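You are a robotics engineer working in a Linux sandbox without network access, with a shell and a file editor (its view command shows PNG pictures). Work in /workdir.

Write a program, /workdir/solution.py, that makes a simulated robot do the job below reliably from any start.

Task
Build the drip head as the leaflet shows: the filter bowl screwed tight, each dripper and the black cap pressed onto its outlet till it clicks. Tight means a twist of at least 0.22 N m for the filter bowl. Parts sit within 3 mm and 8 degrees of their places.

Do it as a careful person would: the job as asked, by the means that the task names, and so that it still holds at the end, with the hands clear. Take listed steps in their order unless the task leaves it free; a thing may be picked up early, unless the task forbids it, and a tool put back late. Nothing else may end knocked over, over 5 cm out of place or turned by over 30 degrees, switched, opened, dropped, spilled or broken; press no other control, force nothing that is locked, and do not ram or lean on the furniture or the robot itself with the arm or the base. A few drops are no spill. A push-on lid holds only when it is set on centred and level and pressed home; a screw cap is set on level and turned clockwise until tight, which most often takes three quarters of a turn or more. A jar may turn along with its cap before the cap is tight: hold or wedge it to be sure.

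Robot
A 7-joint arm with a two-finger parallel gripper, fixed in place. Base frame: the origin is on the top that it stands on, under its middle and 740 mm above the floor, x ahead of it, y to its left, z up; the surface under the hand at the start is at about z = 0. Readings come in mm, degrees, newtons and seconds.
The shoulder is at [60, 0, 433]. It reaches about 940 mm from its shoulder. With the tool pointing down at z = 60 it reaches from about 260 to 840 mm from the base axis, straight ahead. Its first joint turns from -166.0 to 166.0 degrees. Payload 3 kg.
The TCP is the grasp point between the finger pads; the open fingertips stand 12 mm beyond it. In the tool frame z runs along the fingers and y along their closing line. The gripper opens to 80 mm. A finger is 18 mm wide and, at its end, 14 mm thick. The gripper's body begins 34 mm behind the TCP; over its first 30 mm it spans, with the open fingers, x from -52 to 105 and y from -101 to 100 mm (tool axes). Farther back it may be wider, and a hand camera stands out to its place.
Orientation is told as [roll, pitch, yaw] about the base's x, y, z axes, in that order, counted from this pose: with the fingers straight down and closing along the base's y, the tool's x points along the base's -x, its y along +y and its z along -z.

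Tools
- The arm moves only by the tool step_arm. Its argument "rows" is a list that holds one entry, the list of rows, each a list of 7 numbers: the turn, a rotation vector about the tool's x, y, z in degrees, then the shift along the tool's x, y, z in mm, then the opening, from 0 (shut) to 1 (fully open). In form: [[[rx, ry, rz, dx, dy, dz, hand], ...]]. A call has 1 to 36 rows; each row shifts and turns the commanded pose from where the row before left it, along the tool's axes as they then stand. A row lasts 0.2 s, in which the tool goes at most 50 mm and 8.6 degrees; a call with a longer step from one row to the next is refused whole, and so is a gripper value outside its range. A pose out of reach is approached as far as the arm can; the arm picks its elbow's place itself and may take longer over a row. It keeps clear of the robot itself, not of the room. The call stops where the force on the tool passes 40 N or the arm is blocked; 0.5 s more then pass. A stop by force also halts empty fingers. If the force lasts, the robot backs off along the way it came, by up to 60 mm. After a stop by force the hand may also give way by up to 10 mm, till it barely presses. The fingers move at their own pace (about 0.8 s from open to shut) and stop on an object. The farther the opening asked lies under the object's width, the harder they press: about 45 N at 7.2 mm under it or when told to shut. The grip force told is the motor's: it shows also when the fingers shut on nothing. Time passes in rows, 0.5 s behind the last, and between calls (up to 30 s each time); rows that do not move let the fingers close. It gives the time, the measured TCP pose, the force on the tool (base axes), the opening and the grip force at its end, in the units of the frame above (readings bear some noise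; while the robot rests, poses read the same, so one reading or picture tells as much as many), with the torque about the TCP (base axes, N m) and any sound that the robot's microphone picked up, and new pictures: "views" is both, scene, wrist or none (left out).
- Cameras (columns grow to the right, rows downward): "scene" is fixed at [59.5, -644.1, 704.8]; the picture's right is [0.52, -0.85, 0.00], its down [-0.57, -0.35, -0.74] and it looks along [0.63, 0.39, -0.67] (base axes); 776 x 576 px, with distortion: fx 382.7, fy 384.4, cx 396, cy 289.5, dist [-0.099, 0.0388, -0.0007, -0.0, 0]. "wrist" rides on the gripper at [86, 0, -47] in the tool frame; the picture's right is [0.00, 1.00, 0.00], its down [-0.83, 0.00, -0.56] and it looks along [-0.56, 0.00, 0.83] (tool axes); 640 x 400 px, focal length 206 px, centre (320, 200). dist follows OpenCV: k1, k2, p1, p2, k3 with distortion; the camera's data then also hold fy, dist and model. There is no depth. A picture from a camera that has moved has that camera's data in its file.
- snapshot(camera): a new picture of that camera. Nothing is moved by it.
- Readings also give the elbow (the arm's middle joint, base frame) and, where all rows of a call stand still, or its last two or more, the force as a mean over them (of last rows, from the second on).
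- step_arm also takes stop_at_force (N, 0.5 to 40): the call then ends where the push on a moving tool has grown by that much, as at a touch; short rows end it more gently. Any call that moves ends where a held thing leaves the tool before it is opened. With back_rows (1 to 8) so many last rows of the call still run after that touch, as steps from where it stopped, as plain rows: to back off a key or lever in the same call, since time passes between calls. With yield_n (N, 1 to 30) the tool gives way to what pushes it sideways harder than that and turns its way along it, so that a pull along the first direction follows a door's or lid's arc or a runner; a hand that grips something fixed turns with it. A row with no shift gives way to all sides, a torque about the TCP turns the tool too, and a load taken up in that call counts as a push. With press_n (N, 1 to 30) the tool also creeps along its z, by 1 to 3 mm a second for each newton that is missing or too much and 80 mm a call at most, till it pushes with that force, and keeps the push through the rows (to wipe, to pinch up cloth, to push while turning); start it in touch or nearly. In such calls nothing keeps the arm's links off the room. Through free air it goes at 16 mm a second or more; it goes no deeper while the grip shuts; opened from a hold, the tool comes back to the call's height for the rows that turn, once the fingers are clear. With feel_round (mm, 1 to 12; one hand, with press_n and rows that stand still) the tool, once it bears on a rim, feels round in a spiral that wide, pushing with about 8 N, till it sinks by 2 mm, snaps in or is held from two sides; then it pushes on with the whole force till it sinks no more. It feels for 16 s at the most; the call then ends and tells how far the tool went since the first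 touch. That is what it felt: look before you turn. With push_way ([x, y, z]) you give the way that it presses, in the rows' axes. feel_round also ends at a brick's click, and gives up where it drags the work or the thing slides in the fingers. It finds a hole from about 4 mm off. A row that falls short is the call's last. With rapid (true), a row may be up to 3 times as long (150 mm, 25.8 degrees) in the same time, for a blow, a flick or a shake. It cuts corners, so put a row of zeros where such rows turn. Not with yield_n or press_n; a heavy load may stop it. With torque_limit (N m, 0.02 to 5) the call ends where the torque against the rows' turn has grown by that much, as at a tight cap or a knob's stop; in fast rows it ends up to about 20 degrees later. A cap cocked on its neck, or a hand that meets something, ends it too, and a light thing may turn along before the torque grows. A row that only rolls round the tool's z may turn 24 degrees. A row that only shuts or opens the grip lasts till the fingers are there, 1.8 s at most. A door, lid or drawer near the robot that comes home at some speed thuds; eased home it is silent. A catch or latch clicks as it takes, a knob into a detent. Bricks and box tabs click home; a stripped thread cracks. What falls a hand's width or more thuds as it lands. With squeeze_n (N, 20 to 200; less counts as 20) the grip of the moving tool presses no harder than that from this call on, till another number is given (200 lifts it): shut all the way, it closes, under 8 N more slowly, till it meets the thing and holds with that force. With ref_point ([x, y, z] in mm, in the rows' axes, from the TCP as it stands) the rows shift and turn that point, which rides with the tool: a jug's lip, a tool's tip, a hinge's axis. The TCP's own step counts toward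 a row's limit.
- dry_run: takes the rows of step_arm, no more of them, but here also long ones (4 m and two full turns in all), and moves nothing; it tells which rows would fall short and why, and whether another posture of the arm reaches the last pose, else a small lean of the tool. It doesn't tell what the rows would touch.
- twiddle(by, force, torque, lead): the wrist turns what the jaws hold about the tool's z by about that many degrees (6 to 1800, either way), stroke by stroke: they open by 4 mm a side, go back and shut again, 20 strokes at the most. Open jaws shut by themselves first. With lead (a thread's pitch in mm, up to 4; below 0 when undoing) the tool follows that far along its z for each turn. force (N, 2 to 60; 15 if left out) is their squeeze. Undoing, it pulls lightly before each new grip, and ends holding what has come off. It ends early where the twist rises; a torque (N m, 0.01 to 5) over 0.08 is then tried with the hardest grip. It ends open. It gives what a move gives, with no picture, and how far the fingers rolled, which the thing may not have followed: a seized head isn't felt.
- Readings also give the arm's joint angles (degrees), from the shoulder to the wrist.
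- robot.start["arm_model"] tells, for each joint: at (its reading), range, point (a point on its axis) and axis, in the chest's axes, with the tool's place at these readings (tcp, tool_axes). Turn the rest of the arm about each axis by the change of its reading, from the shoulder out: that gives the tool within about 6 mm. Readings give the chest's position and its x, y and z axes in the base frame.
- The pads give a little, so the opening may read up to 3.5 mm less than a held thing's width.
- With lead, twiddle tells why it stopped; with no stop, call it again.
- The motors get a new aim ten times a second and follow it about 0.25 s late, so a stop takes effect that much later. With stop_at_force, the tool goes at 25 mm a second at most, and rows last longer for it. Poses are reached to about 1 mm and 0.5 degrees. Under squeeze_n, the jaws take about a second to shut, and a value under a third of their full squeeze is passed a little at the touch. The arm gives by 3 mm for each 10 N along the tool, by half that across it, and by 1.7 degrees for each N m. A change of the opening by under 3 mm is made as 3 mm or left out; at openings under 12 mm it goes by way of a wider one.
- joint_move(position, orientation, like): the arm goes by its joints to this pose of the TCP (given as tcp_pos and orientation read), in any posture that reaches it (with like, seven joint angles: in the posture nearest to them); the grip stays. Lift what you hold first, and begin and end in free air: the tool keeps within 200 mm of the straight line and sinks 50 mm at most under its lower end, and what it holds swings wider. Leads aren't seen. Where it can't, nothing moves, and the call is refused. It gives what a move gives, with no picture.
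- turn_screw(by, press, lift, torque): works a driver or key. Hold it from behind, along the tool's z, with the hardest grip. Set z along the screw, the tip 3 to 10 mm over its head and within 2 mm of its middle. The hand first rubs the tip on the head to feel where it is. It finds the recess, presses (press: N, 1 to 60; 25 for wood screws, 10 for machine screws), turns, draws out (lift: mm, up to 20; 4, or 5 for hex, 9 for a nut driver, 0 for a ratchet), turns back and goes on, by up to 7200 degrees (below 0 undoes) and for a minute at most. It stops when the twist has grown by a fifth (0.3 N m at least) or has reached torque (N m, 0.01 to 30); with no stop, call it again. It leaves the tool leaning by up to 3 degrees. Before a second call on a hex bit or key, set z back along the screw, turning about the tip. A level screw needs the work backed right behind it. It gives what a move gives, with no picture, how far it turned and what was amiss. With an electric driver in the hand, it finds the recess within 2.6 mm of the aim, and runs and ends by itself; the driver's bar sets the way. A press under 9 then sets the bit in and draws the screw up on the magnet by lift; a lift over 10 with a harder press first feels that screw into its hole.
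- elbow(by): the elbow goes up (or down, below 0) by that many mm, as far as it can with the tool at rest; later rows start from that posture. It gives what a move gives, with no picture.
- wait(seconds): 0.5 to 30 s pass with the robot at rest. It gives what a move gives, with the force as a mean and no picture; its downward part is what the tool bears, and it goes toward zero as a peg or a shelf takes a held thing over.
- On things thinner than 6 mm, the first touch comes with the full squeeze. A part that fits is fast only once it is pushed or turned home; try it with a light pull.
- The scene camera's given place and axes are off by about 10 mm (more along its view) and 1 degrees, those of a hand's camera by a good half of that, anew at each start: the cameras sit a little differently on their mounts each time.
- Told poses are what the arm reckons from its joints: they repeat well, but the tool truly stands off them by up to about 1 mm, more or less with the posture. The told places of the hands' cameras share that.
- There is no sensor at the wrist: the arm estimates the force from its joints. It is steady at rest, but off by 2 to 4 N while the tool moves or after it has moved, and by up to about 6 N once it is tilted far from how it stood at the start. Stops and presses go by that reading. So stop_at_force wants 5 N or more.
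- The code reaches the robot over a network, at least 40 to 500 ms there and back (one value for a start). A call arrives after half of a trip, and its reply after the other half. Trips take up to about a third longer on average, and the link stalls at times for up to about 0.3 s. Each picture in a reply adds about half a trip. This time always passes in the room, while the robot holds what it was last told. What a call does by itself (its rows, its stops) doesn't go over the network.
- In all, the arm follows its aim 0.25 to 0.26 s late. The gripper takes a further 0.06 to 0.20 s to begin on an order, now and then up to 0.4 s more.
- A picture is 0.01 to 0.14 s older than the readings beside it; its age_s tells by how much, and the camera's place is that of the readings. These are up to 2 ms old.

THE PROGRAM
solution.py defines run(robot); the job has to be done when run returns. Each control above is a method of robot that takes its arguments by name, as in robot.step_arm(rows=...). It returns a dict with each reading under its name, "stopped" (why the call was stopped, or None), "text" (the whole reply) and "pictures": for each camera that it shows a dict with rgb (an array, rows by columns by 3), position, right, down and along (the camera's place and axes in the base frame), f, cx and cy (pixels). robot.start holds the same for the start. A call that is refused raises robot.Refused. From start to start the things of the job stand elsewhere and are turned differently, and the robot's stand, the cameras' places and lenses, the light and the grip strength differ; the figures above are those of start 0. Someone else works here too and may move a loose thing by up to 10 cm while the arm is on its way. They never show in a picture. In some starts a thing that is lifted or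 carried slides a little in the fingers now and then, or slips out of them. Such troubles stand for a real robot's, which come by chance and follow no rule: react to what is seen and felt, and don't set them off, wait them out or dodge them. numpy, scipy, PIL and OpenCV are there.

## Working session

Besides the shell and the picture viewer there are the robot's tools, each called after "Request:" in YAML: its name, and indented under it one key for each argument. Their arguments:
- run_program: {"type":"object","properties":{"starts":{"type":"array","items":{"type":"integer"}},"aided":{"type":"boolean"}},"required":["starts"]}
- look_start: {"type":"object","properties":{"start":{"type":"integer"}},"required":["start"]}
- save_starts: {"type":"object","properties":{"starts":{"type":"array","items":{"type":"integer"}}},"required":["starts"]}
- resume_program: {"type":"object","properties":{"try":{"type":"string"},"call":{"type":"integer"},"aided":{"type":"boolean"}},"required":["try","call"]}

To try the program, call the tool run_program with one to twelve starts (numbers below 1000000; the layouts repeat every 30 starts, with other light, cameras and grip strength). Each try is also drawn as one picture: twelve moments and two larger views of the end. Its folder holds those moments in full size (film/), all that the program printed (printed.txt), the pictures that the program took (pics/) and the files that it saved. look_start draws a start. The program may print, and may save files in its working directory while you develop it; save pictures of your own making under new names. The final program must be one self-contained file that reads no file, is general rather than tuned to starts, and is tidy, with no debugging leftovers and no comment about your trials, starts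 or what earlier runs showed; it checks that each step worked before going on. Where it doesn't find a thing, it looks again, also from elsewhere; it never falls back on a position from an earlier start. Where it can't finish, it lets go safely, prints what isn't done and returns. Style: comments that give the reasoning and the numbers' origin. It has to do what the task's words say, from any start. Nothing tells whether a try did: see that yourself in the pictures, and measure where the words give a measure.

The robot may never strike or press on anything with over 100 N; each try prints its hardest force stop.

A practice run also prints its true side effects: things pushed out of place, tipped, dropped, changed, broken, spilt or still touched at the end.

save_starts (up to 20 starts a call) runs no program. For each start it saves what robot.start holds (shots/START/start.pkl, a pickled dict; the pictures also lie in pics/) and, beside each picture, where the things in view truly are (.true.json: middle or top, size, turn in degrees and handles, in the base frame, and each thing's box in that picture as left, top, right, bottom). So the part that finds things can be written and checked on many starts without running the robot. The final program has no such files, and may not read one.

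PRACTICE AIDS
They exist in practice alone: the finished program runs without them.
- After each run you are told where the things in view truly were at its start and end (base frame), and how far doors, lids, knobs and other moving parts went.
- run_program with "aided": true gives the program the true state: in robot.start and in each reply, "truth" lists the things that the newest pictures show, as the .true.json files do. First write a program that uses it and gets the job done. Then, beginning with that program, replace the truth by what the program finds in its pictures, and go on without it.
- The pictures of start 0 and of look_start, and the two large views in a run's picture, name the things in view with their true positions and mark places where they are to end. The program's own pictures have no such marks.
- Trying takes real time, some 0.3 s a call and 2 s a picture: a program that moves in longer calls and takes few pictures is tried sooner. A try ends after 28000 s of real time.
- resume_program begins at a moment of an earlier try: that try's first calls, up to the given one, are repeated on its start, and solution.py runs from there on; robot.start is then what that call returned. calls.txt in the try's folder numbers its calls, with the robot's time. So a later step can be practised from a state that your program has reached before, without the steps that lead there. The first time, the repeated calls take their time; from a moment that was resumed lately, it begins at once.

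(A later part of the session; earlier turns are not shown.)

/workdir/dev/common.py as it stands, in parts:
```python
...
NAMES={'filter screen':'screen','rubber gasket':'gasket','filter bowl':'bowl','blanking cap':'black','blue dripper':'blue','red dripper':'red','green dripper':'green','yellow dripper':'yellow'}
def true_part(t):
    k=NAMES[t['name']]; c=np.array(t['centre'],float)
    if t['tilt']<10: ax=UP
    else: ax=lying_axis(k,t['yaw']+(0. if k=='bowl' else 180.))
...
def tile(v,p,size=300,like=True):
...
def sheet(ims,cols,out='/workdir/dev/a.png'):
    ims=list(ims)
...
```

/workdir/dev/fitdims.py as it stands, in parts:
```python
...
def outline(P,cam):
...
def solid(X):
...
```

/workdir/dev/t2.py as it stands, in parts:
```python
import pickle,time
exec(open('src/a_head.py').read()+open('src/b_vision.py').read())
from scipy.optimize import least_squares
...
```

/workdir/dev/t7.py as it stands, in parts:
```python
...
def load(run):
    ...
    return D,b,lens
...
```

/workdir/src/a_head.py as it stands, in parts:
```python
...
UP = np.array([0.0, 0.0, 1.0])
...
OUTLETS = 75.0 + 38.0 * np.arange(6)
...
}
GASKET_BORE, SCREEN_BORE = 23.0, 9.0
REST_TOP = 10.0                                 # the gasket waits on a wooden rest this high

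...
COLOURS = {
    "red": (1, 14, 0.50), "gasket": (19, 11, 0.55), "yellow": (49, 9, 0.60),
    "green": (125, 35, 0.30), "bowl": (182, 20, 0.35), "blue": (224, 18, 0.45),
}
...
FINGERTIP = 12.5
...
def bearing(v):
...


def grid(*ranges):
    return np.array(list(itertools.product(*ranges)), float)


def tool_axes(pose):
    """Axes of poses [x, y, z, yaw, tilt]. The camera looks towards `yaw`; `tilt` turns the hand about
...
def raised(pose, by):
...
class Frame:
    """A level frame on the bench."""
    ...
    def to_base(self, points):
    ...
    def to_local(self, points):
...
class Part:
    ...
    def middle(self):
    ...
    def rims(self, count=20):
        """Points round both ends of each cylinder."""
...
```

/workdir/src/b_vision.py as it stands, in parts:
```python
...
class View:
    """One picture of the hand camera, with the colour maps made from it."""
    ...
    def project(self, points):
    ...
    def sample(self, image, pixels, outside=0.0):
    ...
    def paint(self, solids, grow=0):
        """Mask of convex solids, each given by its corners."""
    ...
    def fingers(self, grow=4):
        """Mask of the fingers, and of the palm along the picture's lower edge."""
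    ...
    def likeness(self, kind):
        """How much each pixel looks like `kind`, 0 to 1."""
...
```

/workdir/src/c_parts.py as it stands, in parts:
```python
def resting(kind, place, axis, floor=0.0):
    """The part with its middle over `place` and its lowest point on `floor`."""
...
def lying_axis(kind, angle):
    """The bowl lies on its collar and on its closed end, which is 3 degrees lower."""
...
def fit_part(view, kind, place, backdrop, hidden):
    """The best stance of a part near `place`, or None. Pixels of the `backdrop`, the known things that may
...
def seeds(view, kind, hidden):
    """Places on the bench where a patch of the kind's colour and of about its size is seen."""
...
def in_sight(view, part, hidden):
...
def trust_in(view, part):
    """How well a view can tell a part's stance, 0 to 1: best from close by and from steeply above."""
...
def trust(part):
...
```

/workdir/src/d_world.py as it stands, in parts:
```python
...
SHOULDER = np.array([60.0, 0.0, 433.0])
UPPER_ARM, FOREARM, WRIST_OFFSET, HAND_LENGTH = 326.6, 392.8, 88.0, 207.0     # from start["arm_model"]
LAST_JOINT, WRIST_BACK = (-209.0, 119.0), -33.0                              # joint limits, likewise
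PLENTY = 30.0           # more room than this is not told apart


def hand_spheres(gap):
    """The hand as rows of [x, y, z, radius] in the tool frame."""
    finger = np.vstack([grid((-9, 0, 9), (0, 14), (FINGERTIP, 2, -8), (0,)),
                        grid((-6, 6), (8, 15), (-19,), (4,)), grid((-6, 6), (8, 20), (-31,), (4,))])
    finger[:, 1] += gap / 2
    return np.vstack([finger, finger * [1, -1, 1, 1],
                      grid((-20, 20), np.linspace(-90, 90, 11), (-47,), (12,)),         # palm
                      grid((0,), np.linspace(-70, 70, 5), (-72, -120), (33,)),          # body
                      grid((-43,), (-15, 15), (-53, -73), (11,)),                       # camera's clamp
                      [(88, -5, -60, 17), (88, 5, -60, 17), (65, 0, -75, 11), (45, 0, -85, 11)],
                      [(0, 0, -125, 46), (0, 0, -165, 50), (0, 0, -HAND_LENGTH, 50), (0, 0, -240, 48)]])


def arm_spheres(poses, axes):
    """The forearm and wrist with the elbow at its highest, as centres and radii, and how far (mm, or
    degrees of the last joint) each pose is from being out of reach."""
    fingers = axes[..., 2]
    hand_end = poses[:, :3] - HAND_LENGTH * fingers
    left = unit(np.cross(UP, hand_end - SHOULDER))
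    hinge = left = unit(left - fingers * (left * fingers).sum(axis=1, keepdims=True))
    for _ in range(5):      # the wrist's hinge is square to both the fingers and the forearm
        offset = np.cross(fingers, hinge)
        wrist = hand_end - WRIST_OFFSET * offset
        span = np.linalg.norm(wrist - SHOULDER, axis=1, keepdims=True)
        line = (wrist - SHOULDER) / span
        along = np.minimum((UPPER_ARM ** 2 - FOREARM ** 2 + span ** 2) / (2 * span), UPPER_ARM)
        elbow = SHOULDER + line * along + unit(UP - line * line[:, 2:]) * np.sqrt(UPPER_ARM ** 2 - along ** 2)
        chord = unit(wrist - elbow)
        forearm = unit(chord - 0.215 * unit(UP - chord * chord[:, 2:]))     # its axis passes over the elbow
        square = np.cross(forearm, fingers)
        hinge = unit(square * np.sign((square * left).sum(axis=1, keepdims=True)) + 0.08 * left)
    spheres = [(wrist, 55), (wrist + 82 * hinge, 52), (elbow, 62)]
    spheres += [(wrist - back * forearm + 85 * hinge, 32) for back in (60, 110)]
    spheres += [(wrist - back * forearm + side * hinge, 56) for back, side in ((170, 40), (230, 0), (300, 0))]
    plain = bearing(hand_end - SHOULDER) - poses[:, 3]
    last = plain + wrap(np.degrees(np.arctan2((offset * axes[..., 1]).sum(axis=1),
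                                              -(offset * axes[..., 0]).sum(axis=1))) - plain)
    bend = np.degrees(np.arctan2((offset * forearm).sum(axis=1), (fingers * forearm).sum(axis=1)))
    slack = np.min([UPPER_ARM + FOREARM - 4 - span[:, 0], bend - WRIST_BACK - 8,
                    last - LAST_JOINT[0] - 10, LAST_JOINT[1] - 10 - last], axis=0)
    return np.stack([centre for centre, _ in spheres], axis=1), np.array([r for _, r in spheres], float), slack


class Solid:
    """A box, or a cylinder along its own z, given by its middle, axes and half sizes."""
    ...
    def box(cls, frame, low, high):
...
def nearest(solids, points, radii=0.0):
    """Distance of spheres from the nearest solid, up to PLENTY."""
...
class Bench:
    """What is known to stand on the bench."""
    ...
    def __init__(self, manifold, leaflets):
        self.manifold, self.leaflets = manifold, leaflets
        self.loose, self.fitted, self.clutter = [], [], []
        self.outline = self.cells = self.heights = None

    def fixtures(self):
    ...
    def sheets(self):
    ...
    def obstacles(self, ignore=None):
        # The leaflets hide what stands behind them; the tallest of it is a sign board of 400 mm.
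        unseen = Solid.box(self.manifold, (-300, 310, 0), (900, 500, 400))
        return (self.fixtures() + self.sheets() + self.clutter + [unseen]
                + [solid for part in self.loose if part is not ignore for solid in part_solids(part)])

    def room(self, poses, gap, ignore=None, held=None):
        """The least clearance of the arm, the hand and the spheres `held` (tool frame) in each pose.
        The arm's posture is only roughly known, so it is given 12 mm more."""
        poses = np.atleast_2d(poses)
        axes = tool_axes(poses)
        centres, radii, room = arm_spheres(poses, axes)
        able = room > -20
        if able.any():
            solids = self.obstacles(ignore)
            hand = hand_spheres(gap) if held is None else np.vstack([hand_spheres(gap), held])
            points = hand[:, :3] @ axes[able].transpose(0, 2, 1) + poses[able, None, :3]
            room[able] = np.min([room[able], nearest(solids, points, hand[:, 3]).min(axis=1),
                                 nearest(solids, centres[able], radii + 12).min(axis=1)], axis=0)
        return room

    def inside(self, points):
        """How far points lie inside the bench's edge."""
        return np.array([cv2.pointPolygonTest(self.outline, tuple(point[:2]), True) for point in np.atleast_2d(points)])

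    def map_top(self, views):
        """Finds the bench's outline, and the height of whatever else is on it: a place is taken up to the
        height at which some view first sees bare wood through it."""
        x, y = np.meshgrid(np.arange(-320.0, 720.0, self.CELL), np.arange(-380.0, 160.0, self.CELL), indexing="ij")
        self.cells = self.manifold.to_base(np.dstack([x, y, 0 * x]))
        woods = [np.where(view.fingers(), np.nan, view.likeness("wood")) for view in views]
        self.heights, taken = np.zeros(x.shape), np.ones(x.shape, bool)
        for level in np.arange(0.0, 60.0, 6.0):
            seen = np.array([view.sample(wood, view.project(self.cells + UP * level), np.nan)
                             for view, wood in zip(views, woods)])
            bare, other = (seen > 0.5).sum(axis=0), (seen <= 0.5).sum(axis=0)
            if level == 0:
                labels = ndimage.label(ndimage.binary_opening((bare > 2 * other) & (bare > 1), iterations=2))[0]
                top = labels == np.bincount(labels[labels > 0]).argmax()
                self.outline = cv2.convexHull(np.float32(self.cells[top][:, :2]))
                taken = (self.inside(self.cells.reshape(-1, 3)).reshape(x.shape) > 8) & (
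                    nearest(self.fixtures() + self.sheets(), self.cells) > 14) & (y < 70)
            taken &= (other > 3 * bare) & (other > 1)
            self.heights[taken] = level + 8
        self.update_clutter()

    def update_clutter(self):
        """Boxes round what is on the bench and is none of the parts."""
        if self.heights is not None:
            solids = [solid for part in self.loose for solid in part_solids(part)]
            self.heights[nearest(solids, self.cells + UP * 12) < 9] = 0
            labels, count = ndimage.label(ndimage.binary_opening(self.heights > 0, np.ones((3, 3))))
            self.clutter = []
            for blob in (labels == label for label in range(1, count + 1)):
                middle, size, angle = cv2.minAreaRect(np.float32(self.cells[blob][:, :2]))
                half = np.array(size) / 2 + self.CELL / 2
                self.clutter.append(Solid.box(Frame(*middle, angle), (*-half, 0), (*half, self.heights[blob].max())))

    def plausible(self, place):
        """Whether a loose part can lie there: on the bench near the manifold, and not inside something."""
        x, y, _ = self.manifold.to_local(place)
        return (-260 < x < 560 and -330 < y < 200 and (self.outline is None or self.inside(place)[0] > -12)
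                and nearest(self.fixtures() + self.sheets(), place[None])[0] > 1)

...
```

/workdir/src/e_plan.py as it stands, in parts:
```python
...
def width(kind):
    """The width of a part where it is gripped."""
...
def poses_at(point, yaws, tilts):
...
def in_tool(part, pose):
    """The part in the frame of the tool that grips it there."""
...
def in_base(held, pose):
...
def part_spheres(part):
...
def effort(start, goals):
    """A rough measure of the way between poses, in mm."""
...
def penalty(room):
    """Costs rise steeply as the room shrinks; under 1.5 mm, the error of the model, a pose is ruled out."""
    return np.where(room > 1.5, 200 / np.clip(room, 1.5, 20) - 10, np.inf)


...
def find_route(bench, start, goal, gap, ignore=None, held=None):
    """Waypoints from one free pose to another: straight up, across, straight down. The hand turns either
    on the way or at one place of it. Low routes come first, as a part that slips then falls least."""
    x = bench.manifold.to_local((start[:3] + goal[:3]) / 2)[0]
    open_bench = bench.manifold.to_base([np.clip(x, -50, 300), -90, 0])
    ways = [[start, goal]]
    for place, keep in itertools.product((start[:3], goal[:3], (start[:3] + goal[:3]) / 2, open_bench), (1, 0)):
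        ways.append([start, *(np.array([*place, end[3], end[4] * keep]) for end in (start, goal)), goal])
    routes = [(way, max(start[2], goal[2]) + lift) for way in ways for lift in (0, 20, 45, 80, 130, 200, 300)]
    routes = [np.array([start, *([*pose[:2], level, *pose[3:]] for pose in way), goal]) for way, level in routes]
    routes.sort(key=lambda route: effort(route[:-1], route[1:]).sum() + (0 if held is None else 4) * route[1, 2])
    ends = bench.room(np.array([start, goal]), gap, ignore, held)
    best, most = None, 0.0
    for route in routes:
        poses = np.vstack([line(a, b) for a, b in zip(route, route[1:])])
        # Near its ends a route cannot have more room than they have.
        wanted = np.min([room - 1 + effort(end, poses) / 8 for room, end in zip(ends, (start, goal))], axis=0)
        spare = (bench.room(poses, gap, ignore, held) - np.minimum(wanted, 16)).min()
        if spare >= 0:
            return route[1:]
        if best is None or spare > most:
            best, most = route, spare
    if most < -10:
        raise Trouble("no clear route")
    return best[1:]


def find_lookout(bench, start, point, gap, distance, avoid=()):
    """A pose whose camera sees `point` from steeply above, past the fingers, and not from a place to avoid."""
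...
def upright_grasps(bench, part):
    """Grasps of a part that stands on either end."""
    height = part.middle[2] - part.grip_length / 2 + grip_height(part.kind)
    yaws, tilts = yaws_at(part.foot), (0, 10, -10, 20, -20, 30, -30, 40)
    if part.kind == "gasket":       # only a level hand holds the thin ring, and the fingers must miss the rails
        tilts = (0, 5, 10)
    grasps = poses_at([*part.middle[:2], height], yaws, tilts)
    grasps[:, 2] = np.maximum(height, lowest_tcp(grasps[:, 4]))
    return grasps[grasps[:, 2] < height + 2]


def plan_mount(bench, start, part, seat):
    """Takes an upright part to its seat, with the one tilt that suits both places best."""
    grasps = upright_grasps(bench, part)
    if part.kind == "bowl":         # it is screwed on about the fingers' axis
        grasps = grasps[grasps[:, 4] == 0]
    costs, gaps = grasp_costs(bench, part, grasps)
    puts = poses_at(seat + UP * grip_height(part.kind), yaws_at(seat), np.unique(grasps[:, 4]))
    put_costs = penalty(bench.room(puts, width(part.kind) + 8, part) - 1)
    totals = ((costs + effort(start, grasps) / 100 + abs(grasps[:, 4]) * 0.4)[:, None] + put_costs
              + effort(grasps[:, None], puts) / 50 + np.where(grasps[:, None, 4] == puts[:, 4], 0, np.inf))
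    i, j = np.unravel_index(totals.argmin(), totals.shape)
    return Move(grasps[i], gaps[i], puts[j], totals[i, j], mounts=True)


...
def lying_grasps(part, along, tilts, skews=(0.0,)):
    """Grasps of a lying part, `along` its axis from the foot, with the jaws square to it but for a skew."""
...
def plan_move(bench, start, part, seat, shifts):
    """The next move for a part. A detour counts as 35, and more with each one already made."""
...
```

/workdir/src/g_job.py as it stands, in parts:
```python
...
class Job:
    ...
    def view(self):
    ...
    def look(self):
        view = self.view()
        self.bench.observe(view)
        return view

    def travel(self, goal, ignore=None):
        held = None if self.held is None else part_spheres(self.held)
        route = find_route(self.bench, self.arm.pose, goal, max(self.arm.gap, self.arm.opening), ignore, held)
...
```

View /workdir/dev/a.png

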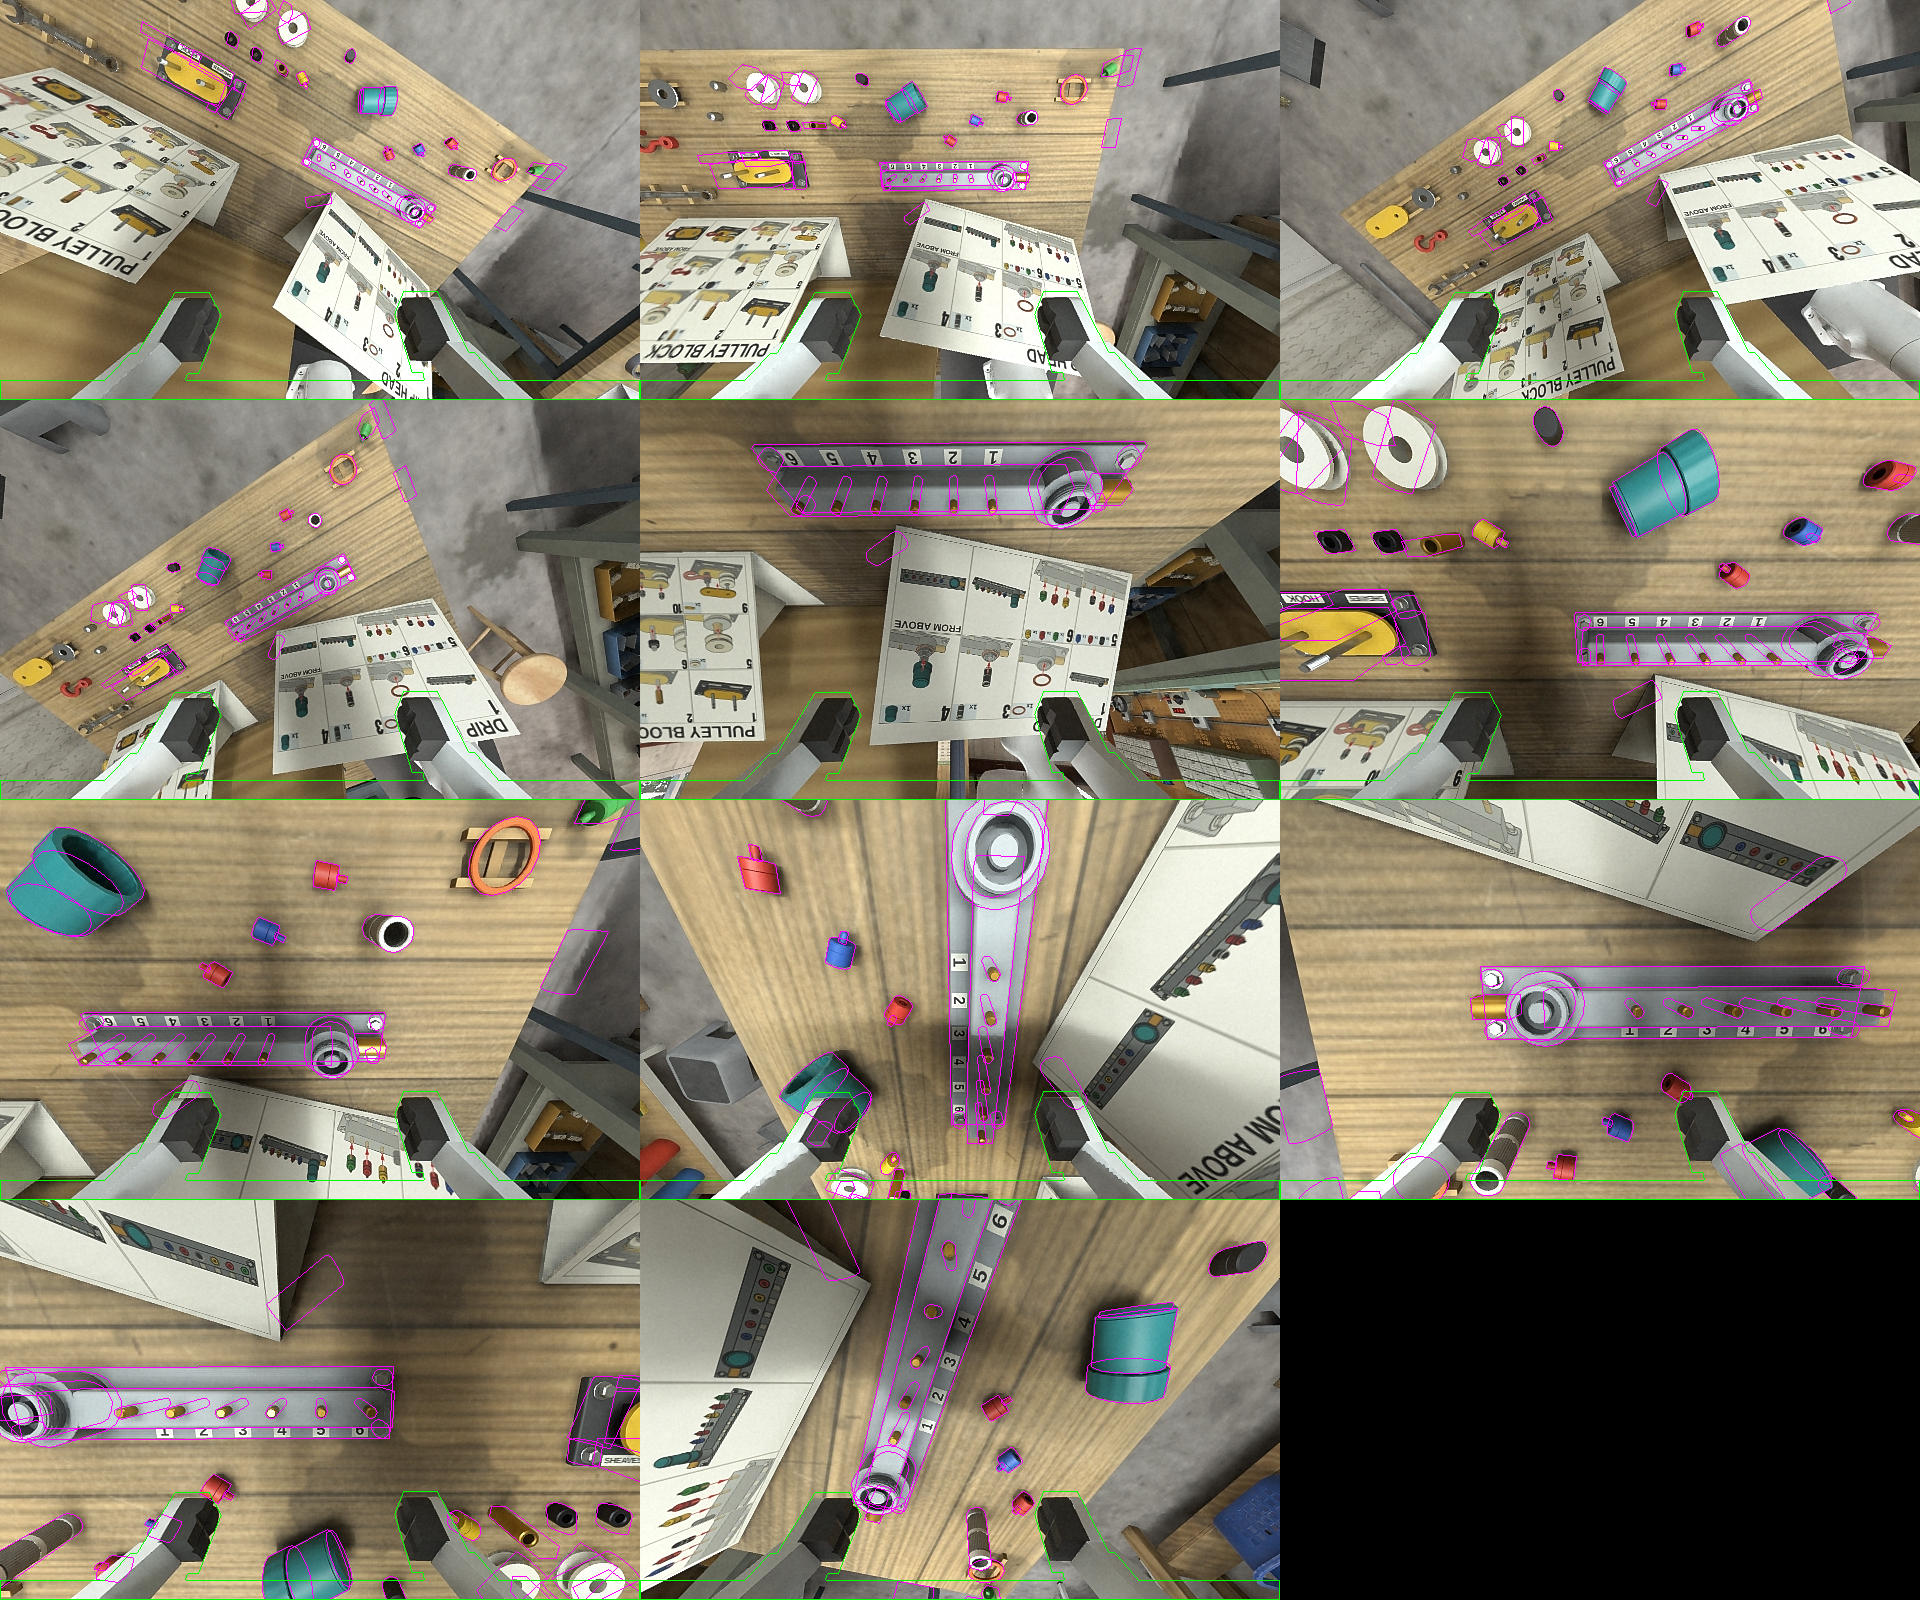

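```bash
cd /workdir && tail -1 runs/009_start0/log.txt; tail -1 runs/009_start10/log.txt; cat > dev/sim.py <<'EOF'
"""offline planner check with perfect outcomes"""
exec(open('/workdir/dev/common.py').read())
import json
def layout(s):
    T={}
    for f in glob.glob(f'/workdir/shots/{s}/pics/*.true.json'):
        for t in json.load(open(f))['things']: T[(t['name'],*t['centre'])]=t
    T=list(T.values()); g=[t for t in T if t['name']=='rubber gasket'][0]
    m=Frame(*Frame(*g['centre'][:2],g['yaw']).to_base([146,189,0])[:2],g['yaw'])
    ls=[Frame(*Frame(*t['centre'][:2],t['yaw']).to_base([0,-96.5,0])[:2],t['yaw']) for t in T if t['name']=='leaflet']
    ls=[l for l in ls if m.to_local(l.origin)[0]<400] or [Frame(*m.to_base([60,95,0])[:2],m.yaw-8)]
    b=Bench(m,ls+[Frame(*m.to_base([635,111,0])[:2],m.yaw)])
    b.loose=[true_part(t) for t in T if t['name'] in NAMES]
    b.outline=cv2.convexHull(np.float32(m.to_base(grid((-235,720),(-278,160),(0,)))[:,:2]))
    b.clutter=[Solid.box(m,*x) for x in (((405,-130,0),(425,-110,44)),((465,-130,0),(545,-108,20)),((425,-235,0),(600,-160,32)),((470,-50,0),(650,50,60)))]
    return b
def pose_s(p): return '['+' '.join(f'{x:.0f}' for x in p)+']'
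def simulate(s,verbose=False,b=None):
    b=b or layout(s); m=b.manifold; pose=np.array([*m.to_base([100,-60,200]),m.yaw+90,10]); out=[]; t0=time.time()
    steps=[('gasket',0,36),('screen',0,36),('bowl',0,40)]+[(k,x,36) for k,x in zip(('blue','red','black','yellow','red','green'),OUTLETS)]
    for k,x,z in steps:
        seat=m.to_base([x,0,z]); part=[p for p in b.loose if p.kind==k][0]; shifts=0; txt=k+':'
        for n in range(6):
            try:
                pose=find_lookout(b,pose,part.middle,80,170)
                mv=plan_move(b,pose,part,seat,shifts)
                h=in_tool(part,mv.grasp)
                r0=find_route(b,pose,raised(mv.grasp,50),mv.gap)
                b.loose.remove(part)
                r=find_route(b,raised(mv.grasp,20),raised(mv.put,25),width(k),None,part_spheres(h))
            except Trouble as e:
                txt+=f' FAIL({e})'
                if part in b.loose: b.loose.remove(part)
                break
            new=in_base(h,mv.put); pose=raised(mv.put,50)
            kindm='M' if mv.mounts else 'S' if mv.put[4]==mv.grasp[4] else 'T'
            txt+=f' {kindm}{mv.cost:.0f}/{mv.grasp[4]:.0f}'+(f'>{mv.put[4]:.0f}' if kindm=='T' else '')+f'^{r[0][2]:.0f}'
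            if verbose: print(k,kindm,round(mv.cost),pose_s(mv.grasp),mv.gap,b.room(mv.grasp,mv.gap).round(),pose_s(mv.put),b.room(mv.put,width(k)+8).round(),[pose_s(w) for w in r])
            if mv.mounts: b.fitted.append(Part(k,seat,UP)); break
            shifts+=kindm=='S'
            part=resting(k,new.middle,UP if new.axis[2]>.7 else lying_axis(k,bearing(new.axis))); b.loose.append(part)
        out.append(txt)
    print(s,' | '.join(out),f'{time.time()-t0:.0f}s',flush=True)
if __name__=='__main__':
    a=[int(x) for x in sys.argv[1:]]
    for s in a: simulate(s,len(a)==1)
EOF
OMP_NUM_THREADS=1 python3 dev/sim.py 0
```

```text
bowl(752.5,288.1,27.2|120 m0.88 c0.92) blue(722.6,138.6,10.0|-112 m0.83 c1.00) red(676.9,192.8,10.0|58 m0.79 c1.00) red(771.3,81.8,10.0|-98 m0.81 c1.00) screen(728.2,29.0,31.0|up m0.91 c1.00) black(798.4,380.9,10.0|up m0.83 c0.98) yellow(712.9,446.8,10.0|-123 m0.84 c0.92) screen(589.8,559.0,13.0|169 m0.69 c0.48) screen(769.0,574.8,13.0|149 m0.72 c0.32) black(702.2,601.3,10.0|-175 m0.71 c0.50) black(702.9,547.1,10.0|12 m0.70 c0.65) black(631.1,555.0,10.0|6 m0.63 c0.47) screen(700.9,-175.8,13.0|2 m0.69 c0.37) screen(494.2,280.0,13.0|128 m0.62 c0.76) gasket(788.5,-70.7,12.0|up m0.70 c0.81) screen(779.5,503.4,13.0|144 m0.59 c0.79) screen(772.8,593.6,13.0|123 m0.71 c0.52) screen(831.0,-178.5,13.0|1 m0.61 c0.40)
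blue(708.7,-38.5,10.0|130 m0.71 c0.82) green(831.2,260.5,10.0|5 m0.83 c0.66) red(696.8,301.1,10.0|115 m0.85 c1.00) red(689.1,251.2,10.0|-1 m0.78 c1.00) screen(732.2,144.2,31.0|up m0.90 c0.92) screen(889.8,10.3,31.0|up m0.76 c0.28) screen(606.1,-149.9,13.0|2 m0.75 c0.24) black(746.3,222.1,10.0|up m0.78 c0.94) yellow(659.5,419.4,10.0|-103 m0.88 c0.95) screen(607.7,587.7,13.0|172 m0.71 c0.48) screen(647.7,607.4,13.0|91 m0.73 c0.43) screen(787.9,603.8,13.0|149 m0.73 c0.33) black(720.0,630.8,10.0|4 m0.68 c0.51) black(721.1,576.5,10.0|4 m0.67 c0.65) bowl(513.0,-76.4,27.2|-151 m0.94 c0.59) screen(504.0,12.4,13.0|37 m0.65 c0.88) screen(797.6,515.7,13.0|-3 m0.73 c0.25) screen(632.5,586.8,13.0|0 m0.66 c0.55)
gasket S 21 [788 -71 22 129 0] 70.0 [30.] [699 -67 14 109 0] [30.] ['[788 -71 42 129 0]', '[699 -67 42 109 0]', '[699 -67 38 109 0]']Traceback (most recent call last):
  File "/workdir/dev/sim.py", line 46, in <module>
    for s in a: simulate(s,len(a)==1)
                ~~~~~~~~^^^^^^^^^^^^^
  File "/workdir/dev/sim.py", line 26, in simulate
    mv=plan_move(b,pose,part,seat,shifts)
  File "<string>", line 1210, in plan_move
  File "<string>", line 1066, in plan_mount
  File "<string>", line 926, in poses_at
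    return _nx.concatenate(arrs, 1, dtype=dtype, casting=casting)
           ~~~~~~~~~~~~~~~^^^^^^^^^^^^^^^^^^^^^^^^^^^^^^^^^^^^^^^
ValueError: all the input arrays must have same number of dimensions, but the array at index 0 has 2 dimension(s) and the array at index 1 has 1 dimension(s)
```

```bash
cd /workdir && python3 - <<'EOF'
s=open('src/d_world.py').read()
old=s[s.index("    def room(self"):s.index("    def inside(self")]
new='''    def room(self, poses, gap, ignore=None, held=None):
        """For each pose the clearance of the fingers, that of the hand with the spheres `held` (tool frame),
        that of the arm, and the slack of the reach. The arm's posture is only roughly known: it gets 12 mm more."""
        poses = np.atleast_2d(poses)
        axes = tool_axes(poses)
        centres, radii, slack = arm_spheres(poses, axes)
        room, able = np.tile(np.minimum(slack, PLENTY)[:, None], 4), slack > -20
        if able.any():
            solids = self.obstacles(ignore)
            hand = HAND if held is None else np.vstack([HAND, held])
            for column, spheres in enumerate((finger_spheres(gap), hand)):
                points = spheres[:, :3] @ axes[able].transpose(0, 2, 1) + poses[able, None, :3]
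                room[able, column] = nearest(solids, points, spheres[:, 3]).min(axis=1)
            room[able, 2] = nearest(solids, centres[able], radii + 12).min(axis=1)
        return room

'''
s=s.replace(old,new)
old=s[s.index("def hand_spheres"):s.index("def arm_spheres")]
new='''# The hand behind its fingers, as spheres [x, y, z, radius] in the tool frame.
HAND = np.vstack([grid((-20, 20), np.linspace(-90, 90, 11), (-47,), (12,)),                 # palm
                  grid((0,), np.linspace(-70, 70, 5), (-72, -120), (33,)),                  # body
                  grid((-43,), (-15, 15), (-53, -73), (11,)),                               # the camera's clamp
                  [(88, -5, -60, 17), (88, 5, -60, 17), (65, 0, -75, 11), (45, 0, -85, 11)],  # camera and stalk
                  [(0, 0, -125, 46), (0, 0, -165, 50), (0, 0, -HAND_LENGTH, 50), (0, 0, -240, 48)]])


def finger_spheres(gap):
    finger = np.vstack([grid((-9, 0, 9), (0, 14), (FINGERTIP, 2, -8), (0,)),
                        grid((-6, 6), (8, 15), (-19,), (4,)), grid((-6, 6), (8, 20), (-31,), (4,))])
    finger[:, 1] += gap / 2
    return np.vstack([finger, finger * [1, -1, 1, 1]])


'''
s=s.replace("not told apart\n\n\n"+old,"not told apart\n\n"+new)
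s=s.replace("self.loose, self.fitted, self.clutter = [], [], []","self.loose, self.fitted, self.clutter, self.rails = [], [], [], []")
s=s.replace("self.clutter + [unseen]","self.clutter + self.rails + [unseen]")
old=s[s.index("        woods = [np.where"):s.index("        self.update_clutter()\n\n    def update_clutter")]
new='''
        def votes(level, unknown):
            seen = np.array([view.sample(np.where(unknown(view), np.nan, view.likeness("wood")),
                                         view.project(self.cells + UP * level), np.nan) for view in views])
            return (seen > 0.5).sum(axis=0), (seen <= 0.5).sum(axis=0)

        bare, other = votes(0.0, View.fingers)
        labels = ndimage.label(ndimage.binary_opening((bare > 2 * other) & (bare > 1), iterations=2))[0]
        top = labels == np.bincount(labels[labels > 0]).argmax()
        self.outline = cv2.convexHull(np.float32(self.cells[top][:, :2]))
        unknown = {view: view.fingers() | self.backdrop(view) for view in views}
        allowed = (nearest(self.fixtures() + self.sheets(), self.cells) > 14) & (y < 70)
        self.heights = np.zeros(x.shape)
        for level in np.arange(0.0, 60.0, 6.0):
            bare, other = votes(level, unknown.get)
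            # Things on wooden rests begin above the bench; higher up only what is supported counts.
            self.heights[allowed & (other > 3 * bare) & (other > 2) & ((level < 20) | (self.heights > level))] = level + 8
'''
s=s.replace(old,new)
s=s.replace('''    def map_top(self, views):
        """Finds the bench's outline, and the height of whatever else is on it: a place is taken up to the
        height at which some view first sees bare wood through it."""''','''    def backdrop(self, view):
        """Mask of the manifold, the leaflets and the room beyond the bench."""
        mask = view.paint([solid.corners() for solid in self.fixtures() + self.sheets()], 2)
        corners = np.column_stack([self.outline[:, 0], np.zeros(len(self.outline))])
        return mask | ~view.paint([np.linspace(corners, np.roll(corners, 1, axis=0), 30).reshape(-1, 3)])

    def map_top(self, views):
        """Finds the bench's outline, and the height of whatever else is on it: a point is taken unless some
        views see bare wood through it."""''')
old=s[s.index("        return (-260 < x < 560"):]
new='''        return x < 540 and self.inside(place)[0] > -12 and nearest(self.fixtures() + self.sheets(), place[None])[0] > 1

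    def observe(self, view, held=None):
        """Brings the list of loose parts up to date with a view."""
        hidden = view.fingers() | view.paint(held.rims() if held else [], 4)
        covered, found = self.backdrop(view) | hidden, []
        for kind, count in KIT.items():
            count -= sum(part.kind == kind for part in self.fitted + ([held] if held else []))
            known = [part for part in self.loose if part.kind == kind]
            seen = self.search(view, kind, known, found, covered, hidden) if count else []
            for old in known:
                same = [part for part in seen if np.linalg.norm(part.middle - old.middle) < 18]
                if same and trust(old) > trust(same[0]) + 0.1 and np.linalg.norm(same[0].middle - old.middle) < 8:
                    seen[seen.index(same[0])] = old
                elif not same and not (in_sight(view, old, hidden) and trust_in(view, old) > 0.8 * old.clarity):
                    seen.append(old)
            # Of look-alikes only the best are kept; the others stay clutter.
            for part in sorted(seen, key=lambda part: -part.match - 0.2 * part.clarity)[:count]:
                found.append(part)
                covered = covered | view.paint(part.rims(), 1)
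        self.loose = found

    def search(self, view, kind, known, others, covered, hidden):
        seen = []
        places = [part.middle for part in known if in_sight(view, part, hidden)]
        for place in places + list(seeds(view, kind, hidden if kind in COLOURS else covered)):
            if (self.plausible(place) and np.linalg.norm(place - view.place) < 540
                    and all(np.linalg.norm(place - part.middle) > 12 for part in seen + others)):
                part = fit_part(view, kind, place, covered, hidden)
                if (part is not None and part.match > 0.55 and self.plausible(part.middle)
                        and all(np.linalg.norm(part.middle - other.middle) > 14 for other in seen + others)):
                    seen.append(part)
        return seen
'''
s=s.replace(old,new).replace("        x, y, _ = self.manifold.to_local(place)\n","        x = self.manifold.to_local(place)[0]\n")
s=s.replace("        self.update_clutter()\n\n    def update_clutter","\n    def update_clutter")
open('src/d_world.py','w').write(s)

s=open('src/a_head.py').read()
s=s.replace("GASKET_BORE, SCREEN_BORE",'KIT = {"bowl": 1, "gasket": 1, "blue": 1, "green": 1, "red": 2, "yellow": 1, "screen": 1, "black": 1}\nGASKET_BORE, SCREEN_BORE')
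s=s.replace("REST_TOP = 10.0                                 # the gasket waits on a wooden rest this high","REST_TOP = 10.0                                 # the gasket waits on two wooden rails this high,\nRAILS = [((x - 4, -33, 0), (x + 4, 33, REST_TOP)) for x in (-18, 18)]       # square to the manifold")
s=s.replace("    return np.array(list(itertools.product(*ranges)), float)","    return np.array(list(itertools.product(*ranges)), float).reshape(-1, len(ranges))")
open('src/a_head.py','w').write(s)

s=open('src/e_plan.py').read()
s=s.replace("    return np.where(room > 1.5, 200 / np.clip(room, 1.5, 20) - 10, np.inf)","    return np.where(room > 1.5, (200 / np.clip(room, 1.5, 20) - 10) * [0.4, 1, 1, 0.6], np.inf).sum(axis=-1)")
s=s.replace("wanted = np.min([room - 1 + effort(end, poses) / 8 for","wanted = np.min([room - 1 + effort(end, poses)[:, None] / 12 for")
s=s.replace("np.minimum(wanted, 16)).min()","np.minimum(wanted, [16, 16, 16, 8])).min()")
s=s.replace("    put_costs = penalty(bench.room(puts, width(part.kind) + 8, part) - 1)\n","    put_costs = penalty(bench.room(puts, width(part.kind) + 10, part) + [3, 0, 0, 0])\n    put_costs -= np.min(put_costs, initial=1e3)\n")
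s=s.replace("return grasps[grasps[:, 2] < height + 2]","return grasps[grasps[:, 2] < height + 3]")
open('src/e_plan.py','w').write(s)

s=open('src/g_job.py').read()
s=s.replace("            bench.observe(view)\n        readings","            bench.observe(view)\n        bench.update_clutter()\n        bench.rails = [Solid.box(Frame(*part.foot[:2], bench.manifold.yaw), *rail) for part in bench.loose\n                       if part.kind == \"gasket\" and part.foot[2] > 5 for rail in RAILS]\n        readings")
open('src/g_job.py','w').write(s)
s=open('dev/sim.py').read()
s=s.replace("    return b\n","    b.rails=[Solid.box(Frame(*g['centre'][:2],m.yaw),*r) for r in RAILS]\n    return b\n")
open('dev/sim.py','w').write(s)
EOF
OMP_NUM_THREADS=1 python3 dev/sim.py 0 | cut -c1-260
```

```text
gasket M 12 [788 -71 22 174 0] 70.0 [[12. 25. 30. 19.]] [596 72 48 128 0] [[ 1. 30. 30. 30.]] ['[788 -71 92 174 0]', '[596 72 92 128 0]', '[596 72 72 128 0]']
screen M 4 [728 29 46 137 0] 40.0 [[27. 30. 30. 30.]] [596 72 82 143 0] [[20. 30. 30. 30.]] ['[728 29 127 137 0]', '[596 72 127 143 0]', '[596 72 107 143 0]']
bowl S 30 [751 290 27 120 0] 64.0 [[30. 30. 11. 25.]] [741 299 27 160 0] [[30. 30. 14. 30.]] ['[751 290 52 120 0]', '[741 299 52 160 0]', '[741 299 52 160 0]']
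bowl T 16 [724 305 26 160 45] 64.0 [[30. 26. 29. 30.]] [718 298 55 99 -48] [[30. 26. 30. 30.]] ['[724 305 80 160 45]', '[718 298 80 99 -48]', '[718 298 80 99 -48]']
bowl M 7 [718 298 54 99 0] 64.0 [[30. 30. 30. 30.]] [596 72 94 98 0] [[16. 30. 30. 30.]] ['[718 298 199 99 0]', '[596 72 199 98 0]', '[596 72 119 98 0]']
blue S 13 [721 136 14 67 0] 34.0 [[28. 20. 30. 30.]] [673 -69 14 70 0] [[30. 29. 30. 30.]] ['[721 136 118 67 0]', '[673 -69 118 70 0]', '[673 -69 38 70 0]']
blue T 17 [672 -73 16 70 -34] 34.0 [[30. 30. 30. 30.]] [674 -73 18 -91 50] [[30. 26. 30. 30.]] ['[672 -73 43 70 -34]', '[672 -73 43 70 -0]', '[672 -73 43 -91 0]', '[674 -73 43 -91 50]', '[674 -73 43 -91 50]']
blue M 19 [674 -67 16 39 20] 34.0 [[30. 26. 30. 30.]] [595 147 52 60 20] [[ 1. 13. 30. 30.]] ['[674 -67 157 39 20]', '[595 147 157 60 20]', '[595 147 77 60 20]']
red S 32 [678 195 16 59 20] 34.0 [[15.  8. 30. 30.]] [720 212 16 -70 20] [[30. 27. 30. 30.]] ['[678 195 41 59 20]', '[720 212 41 -70 20]', '[720 212 41 -70 20]']
red T 21 [721 208 16 -70 50] 34.0 [[30. 22. 26. 27.]] [741 210 18 52 -34] [[30. 24. 30. 30.]] ['[721 208 43 -70 50]', '[741 210 43 52 -34]', '[741 210 43 52 -34]']
red M 6 [744 214 16 47 0] 34.0 [[30. 30. 30. 30.]] [595 185 52 49 0] [[ 4. 23. 29. 30.]] ['[744 214 97 47 0]', '[595 185 97 49 0]', '[595 185 77 49 0]']
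red T 25 [771 75 16 -98 50] 34.0 [[30. 30. 30. 30.]] [724 98 18 124 -34] [[30. 27. 30. 30.]] ['[771 75 43 -98 50]', '[747 86 43 -98 50]', '[747 86 43 124 -34]', '[724 98 43 124 -34]', '[724 98 43 124 -34]']
red M 7 [721 102 16 144 0] 34.0 [[30. 23. 30. 30.]] [593 299 52 149 0] [[ 4. 30. 18. 30.]] ['[721 102 97 144 0]', '[593 299 97 149 0]', '[593 299 77 149 0]']
green T 38 [823 -135 16 129 40] 34.0 [[20.  8. 28. 30.]] [677 -70 20 129 -34] [[30. 26. 30. 30.]] ['[823 -135 45 129 40]', '[677 -70 45 129 -34]', '[677 -70 45 129 -34]']
green M 10 [674 -67 16 129 0] 34.0 [[30. 30. 30. 30.]] [592 337 52 122 0] [[ 4. 23. 30. 30.]] ['[674 -67 97 129 0]', '[685 136 97 129 0]', '[685 136 97 122 0]', '[592 337 97 122 0]', '[592 337 77 122 0]']
0 gasket: M12/0^92 | screen: M4/0^127 | bowl: S30/0^52 T16/45>-48^80 M7/0^199 | blue: S13/0^118 T17/-34>50^43 M19/20^157 | red: S32/20^41 T21/50>-34^43 M6/0^97 | black: FAIL(no way to take the black part) | yellow: FAIL(no way to take the yellow part) | red: T
```

```bash
cd /workdir && cat > dev/t8.py <<'EOF'
exec(open('dev/sim.py').read().split("if __name__")[0])
b=layout(0)
p=[p for p in b.loose if p.kind=='black'][0]
g=poses_at([*p.middle[:2],16],bearing(p.middle-SHOULDER)+np.array([165,180,195,0.]),(20,30,40,48,-30,-35)); r=b.room(g,34,p)
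for a,c in zip(g,r): 
    if c[3]>-20: print(pose_s(a),c.round())
p=[p for p in b.loose if p.kind=='yellow'][0]; print(b.manifold.to_local(p.middle),bearing(p.axis))
g=lying_grasps(p,12,(0,10,-10,20)); r=b.room(g,26,p)
for a,c in zip(g,r): print(pose_s(a),c.round())
EOF
python3 dev/t8.py
```

```text
[799 381 16 192 20] [ 30.  -3. -28. -10.]
[799 381 16 192 30] [ 29. -12. -17.   3.]
[799 381 16 192 40] [ 25. -16. -18.   9.]
[799 381 16 192 48] [ 22. -18. -11.   4.]
[799 381 16 207 20] [ 30.   7. -27.  -8.]
[799 381 16 207 30] [ 30.  -0. -17.   5.]
[799 381 16 207 40] [ 30.  -3. -18.  10.]
[799 381 16 207 48] [ 30. -13. -23.   8.]
[799 381 16 222 20] [ 30.   6. -25. -10.]
[799 381 16 222 30] [ 30.  -4. -17. -12.]
[799 381 16 27 -30] [ 30.   5. -17.   5.]
[799 381 16 27 -35] [ 30.   2. -16.   9.]
[ 372.99621968 -123.49863245   10.        ] -123.00000000000001
[712 445 14 57 0] [ 11.   6. -40. -18.]
[712 445 15 57 10] [-47. -47. -47. -47.]
[712 445 15 57 -10] [ 10.  12. -29.   8.]
[712 445 16 57 20] [-81. -81. -81. -81.]
[712 445 14 237 0] [ 11.   6. -40. -18.]
[712 445 15 237 10] [ 10.  12. -29.  -8.]
[712 445 15 237 -10] [-47. -47. -47. -47.]
[712 445 16 237 20] [  9.  18. -24. -18.]
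```

```bash
cd /workdir && cat > dev/t9.py <<'EOF'
exec(open('dev/t7.py').read().split("if __name__")[0])
ims=[]
for run,idx in (('009_start0',(0,2,4)),('009_start10',(0,2,4))):
    D,b,lens=load(run)
    for i in idx:
        l=D['log'][i]; v=View(l['pic'],80,lens); ims.append(np.ascontiguousarray(v.raw[...,::-1]))
for s in (0,5,8):
    ims.append(cv2.resize(cv2.imread(f'shots/{s}/pics/000_scene.png')[60:400,:544],(640,400)))
sheet(ims,3)
EOF
python3 dev/t9.py
```

```text
(no output)
```

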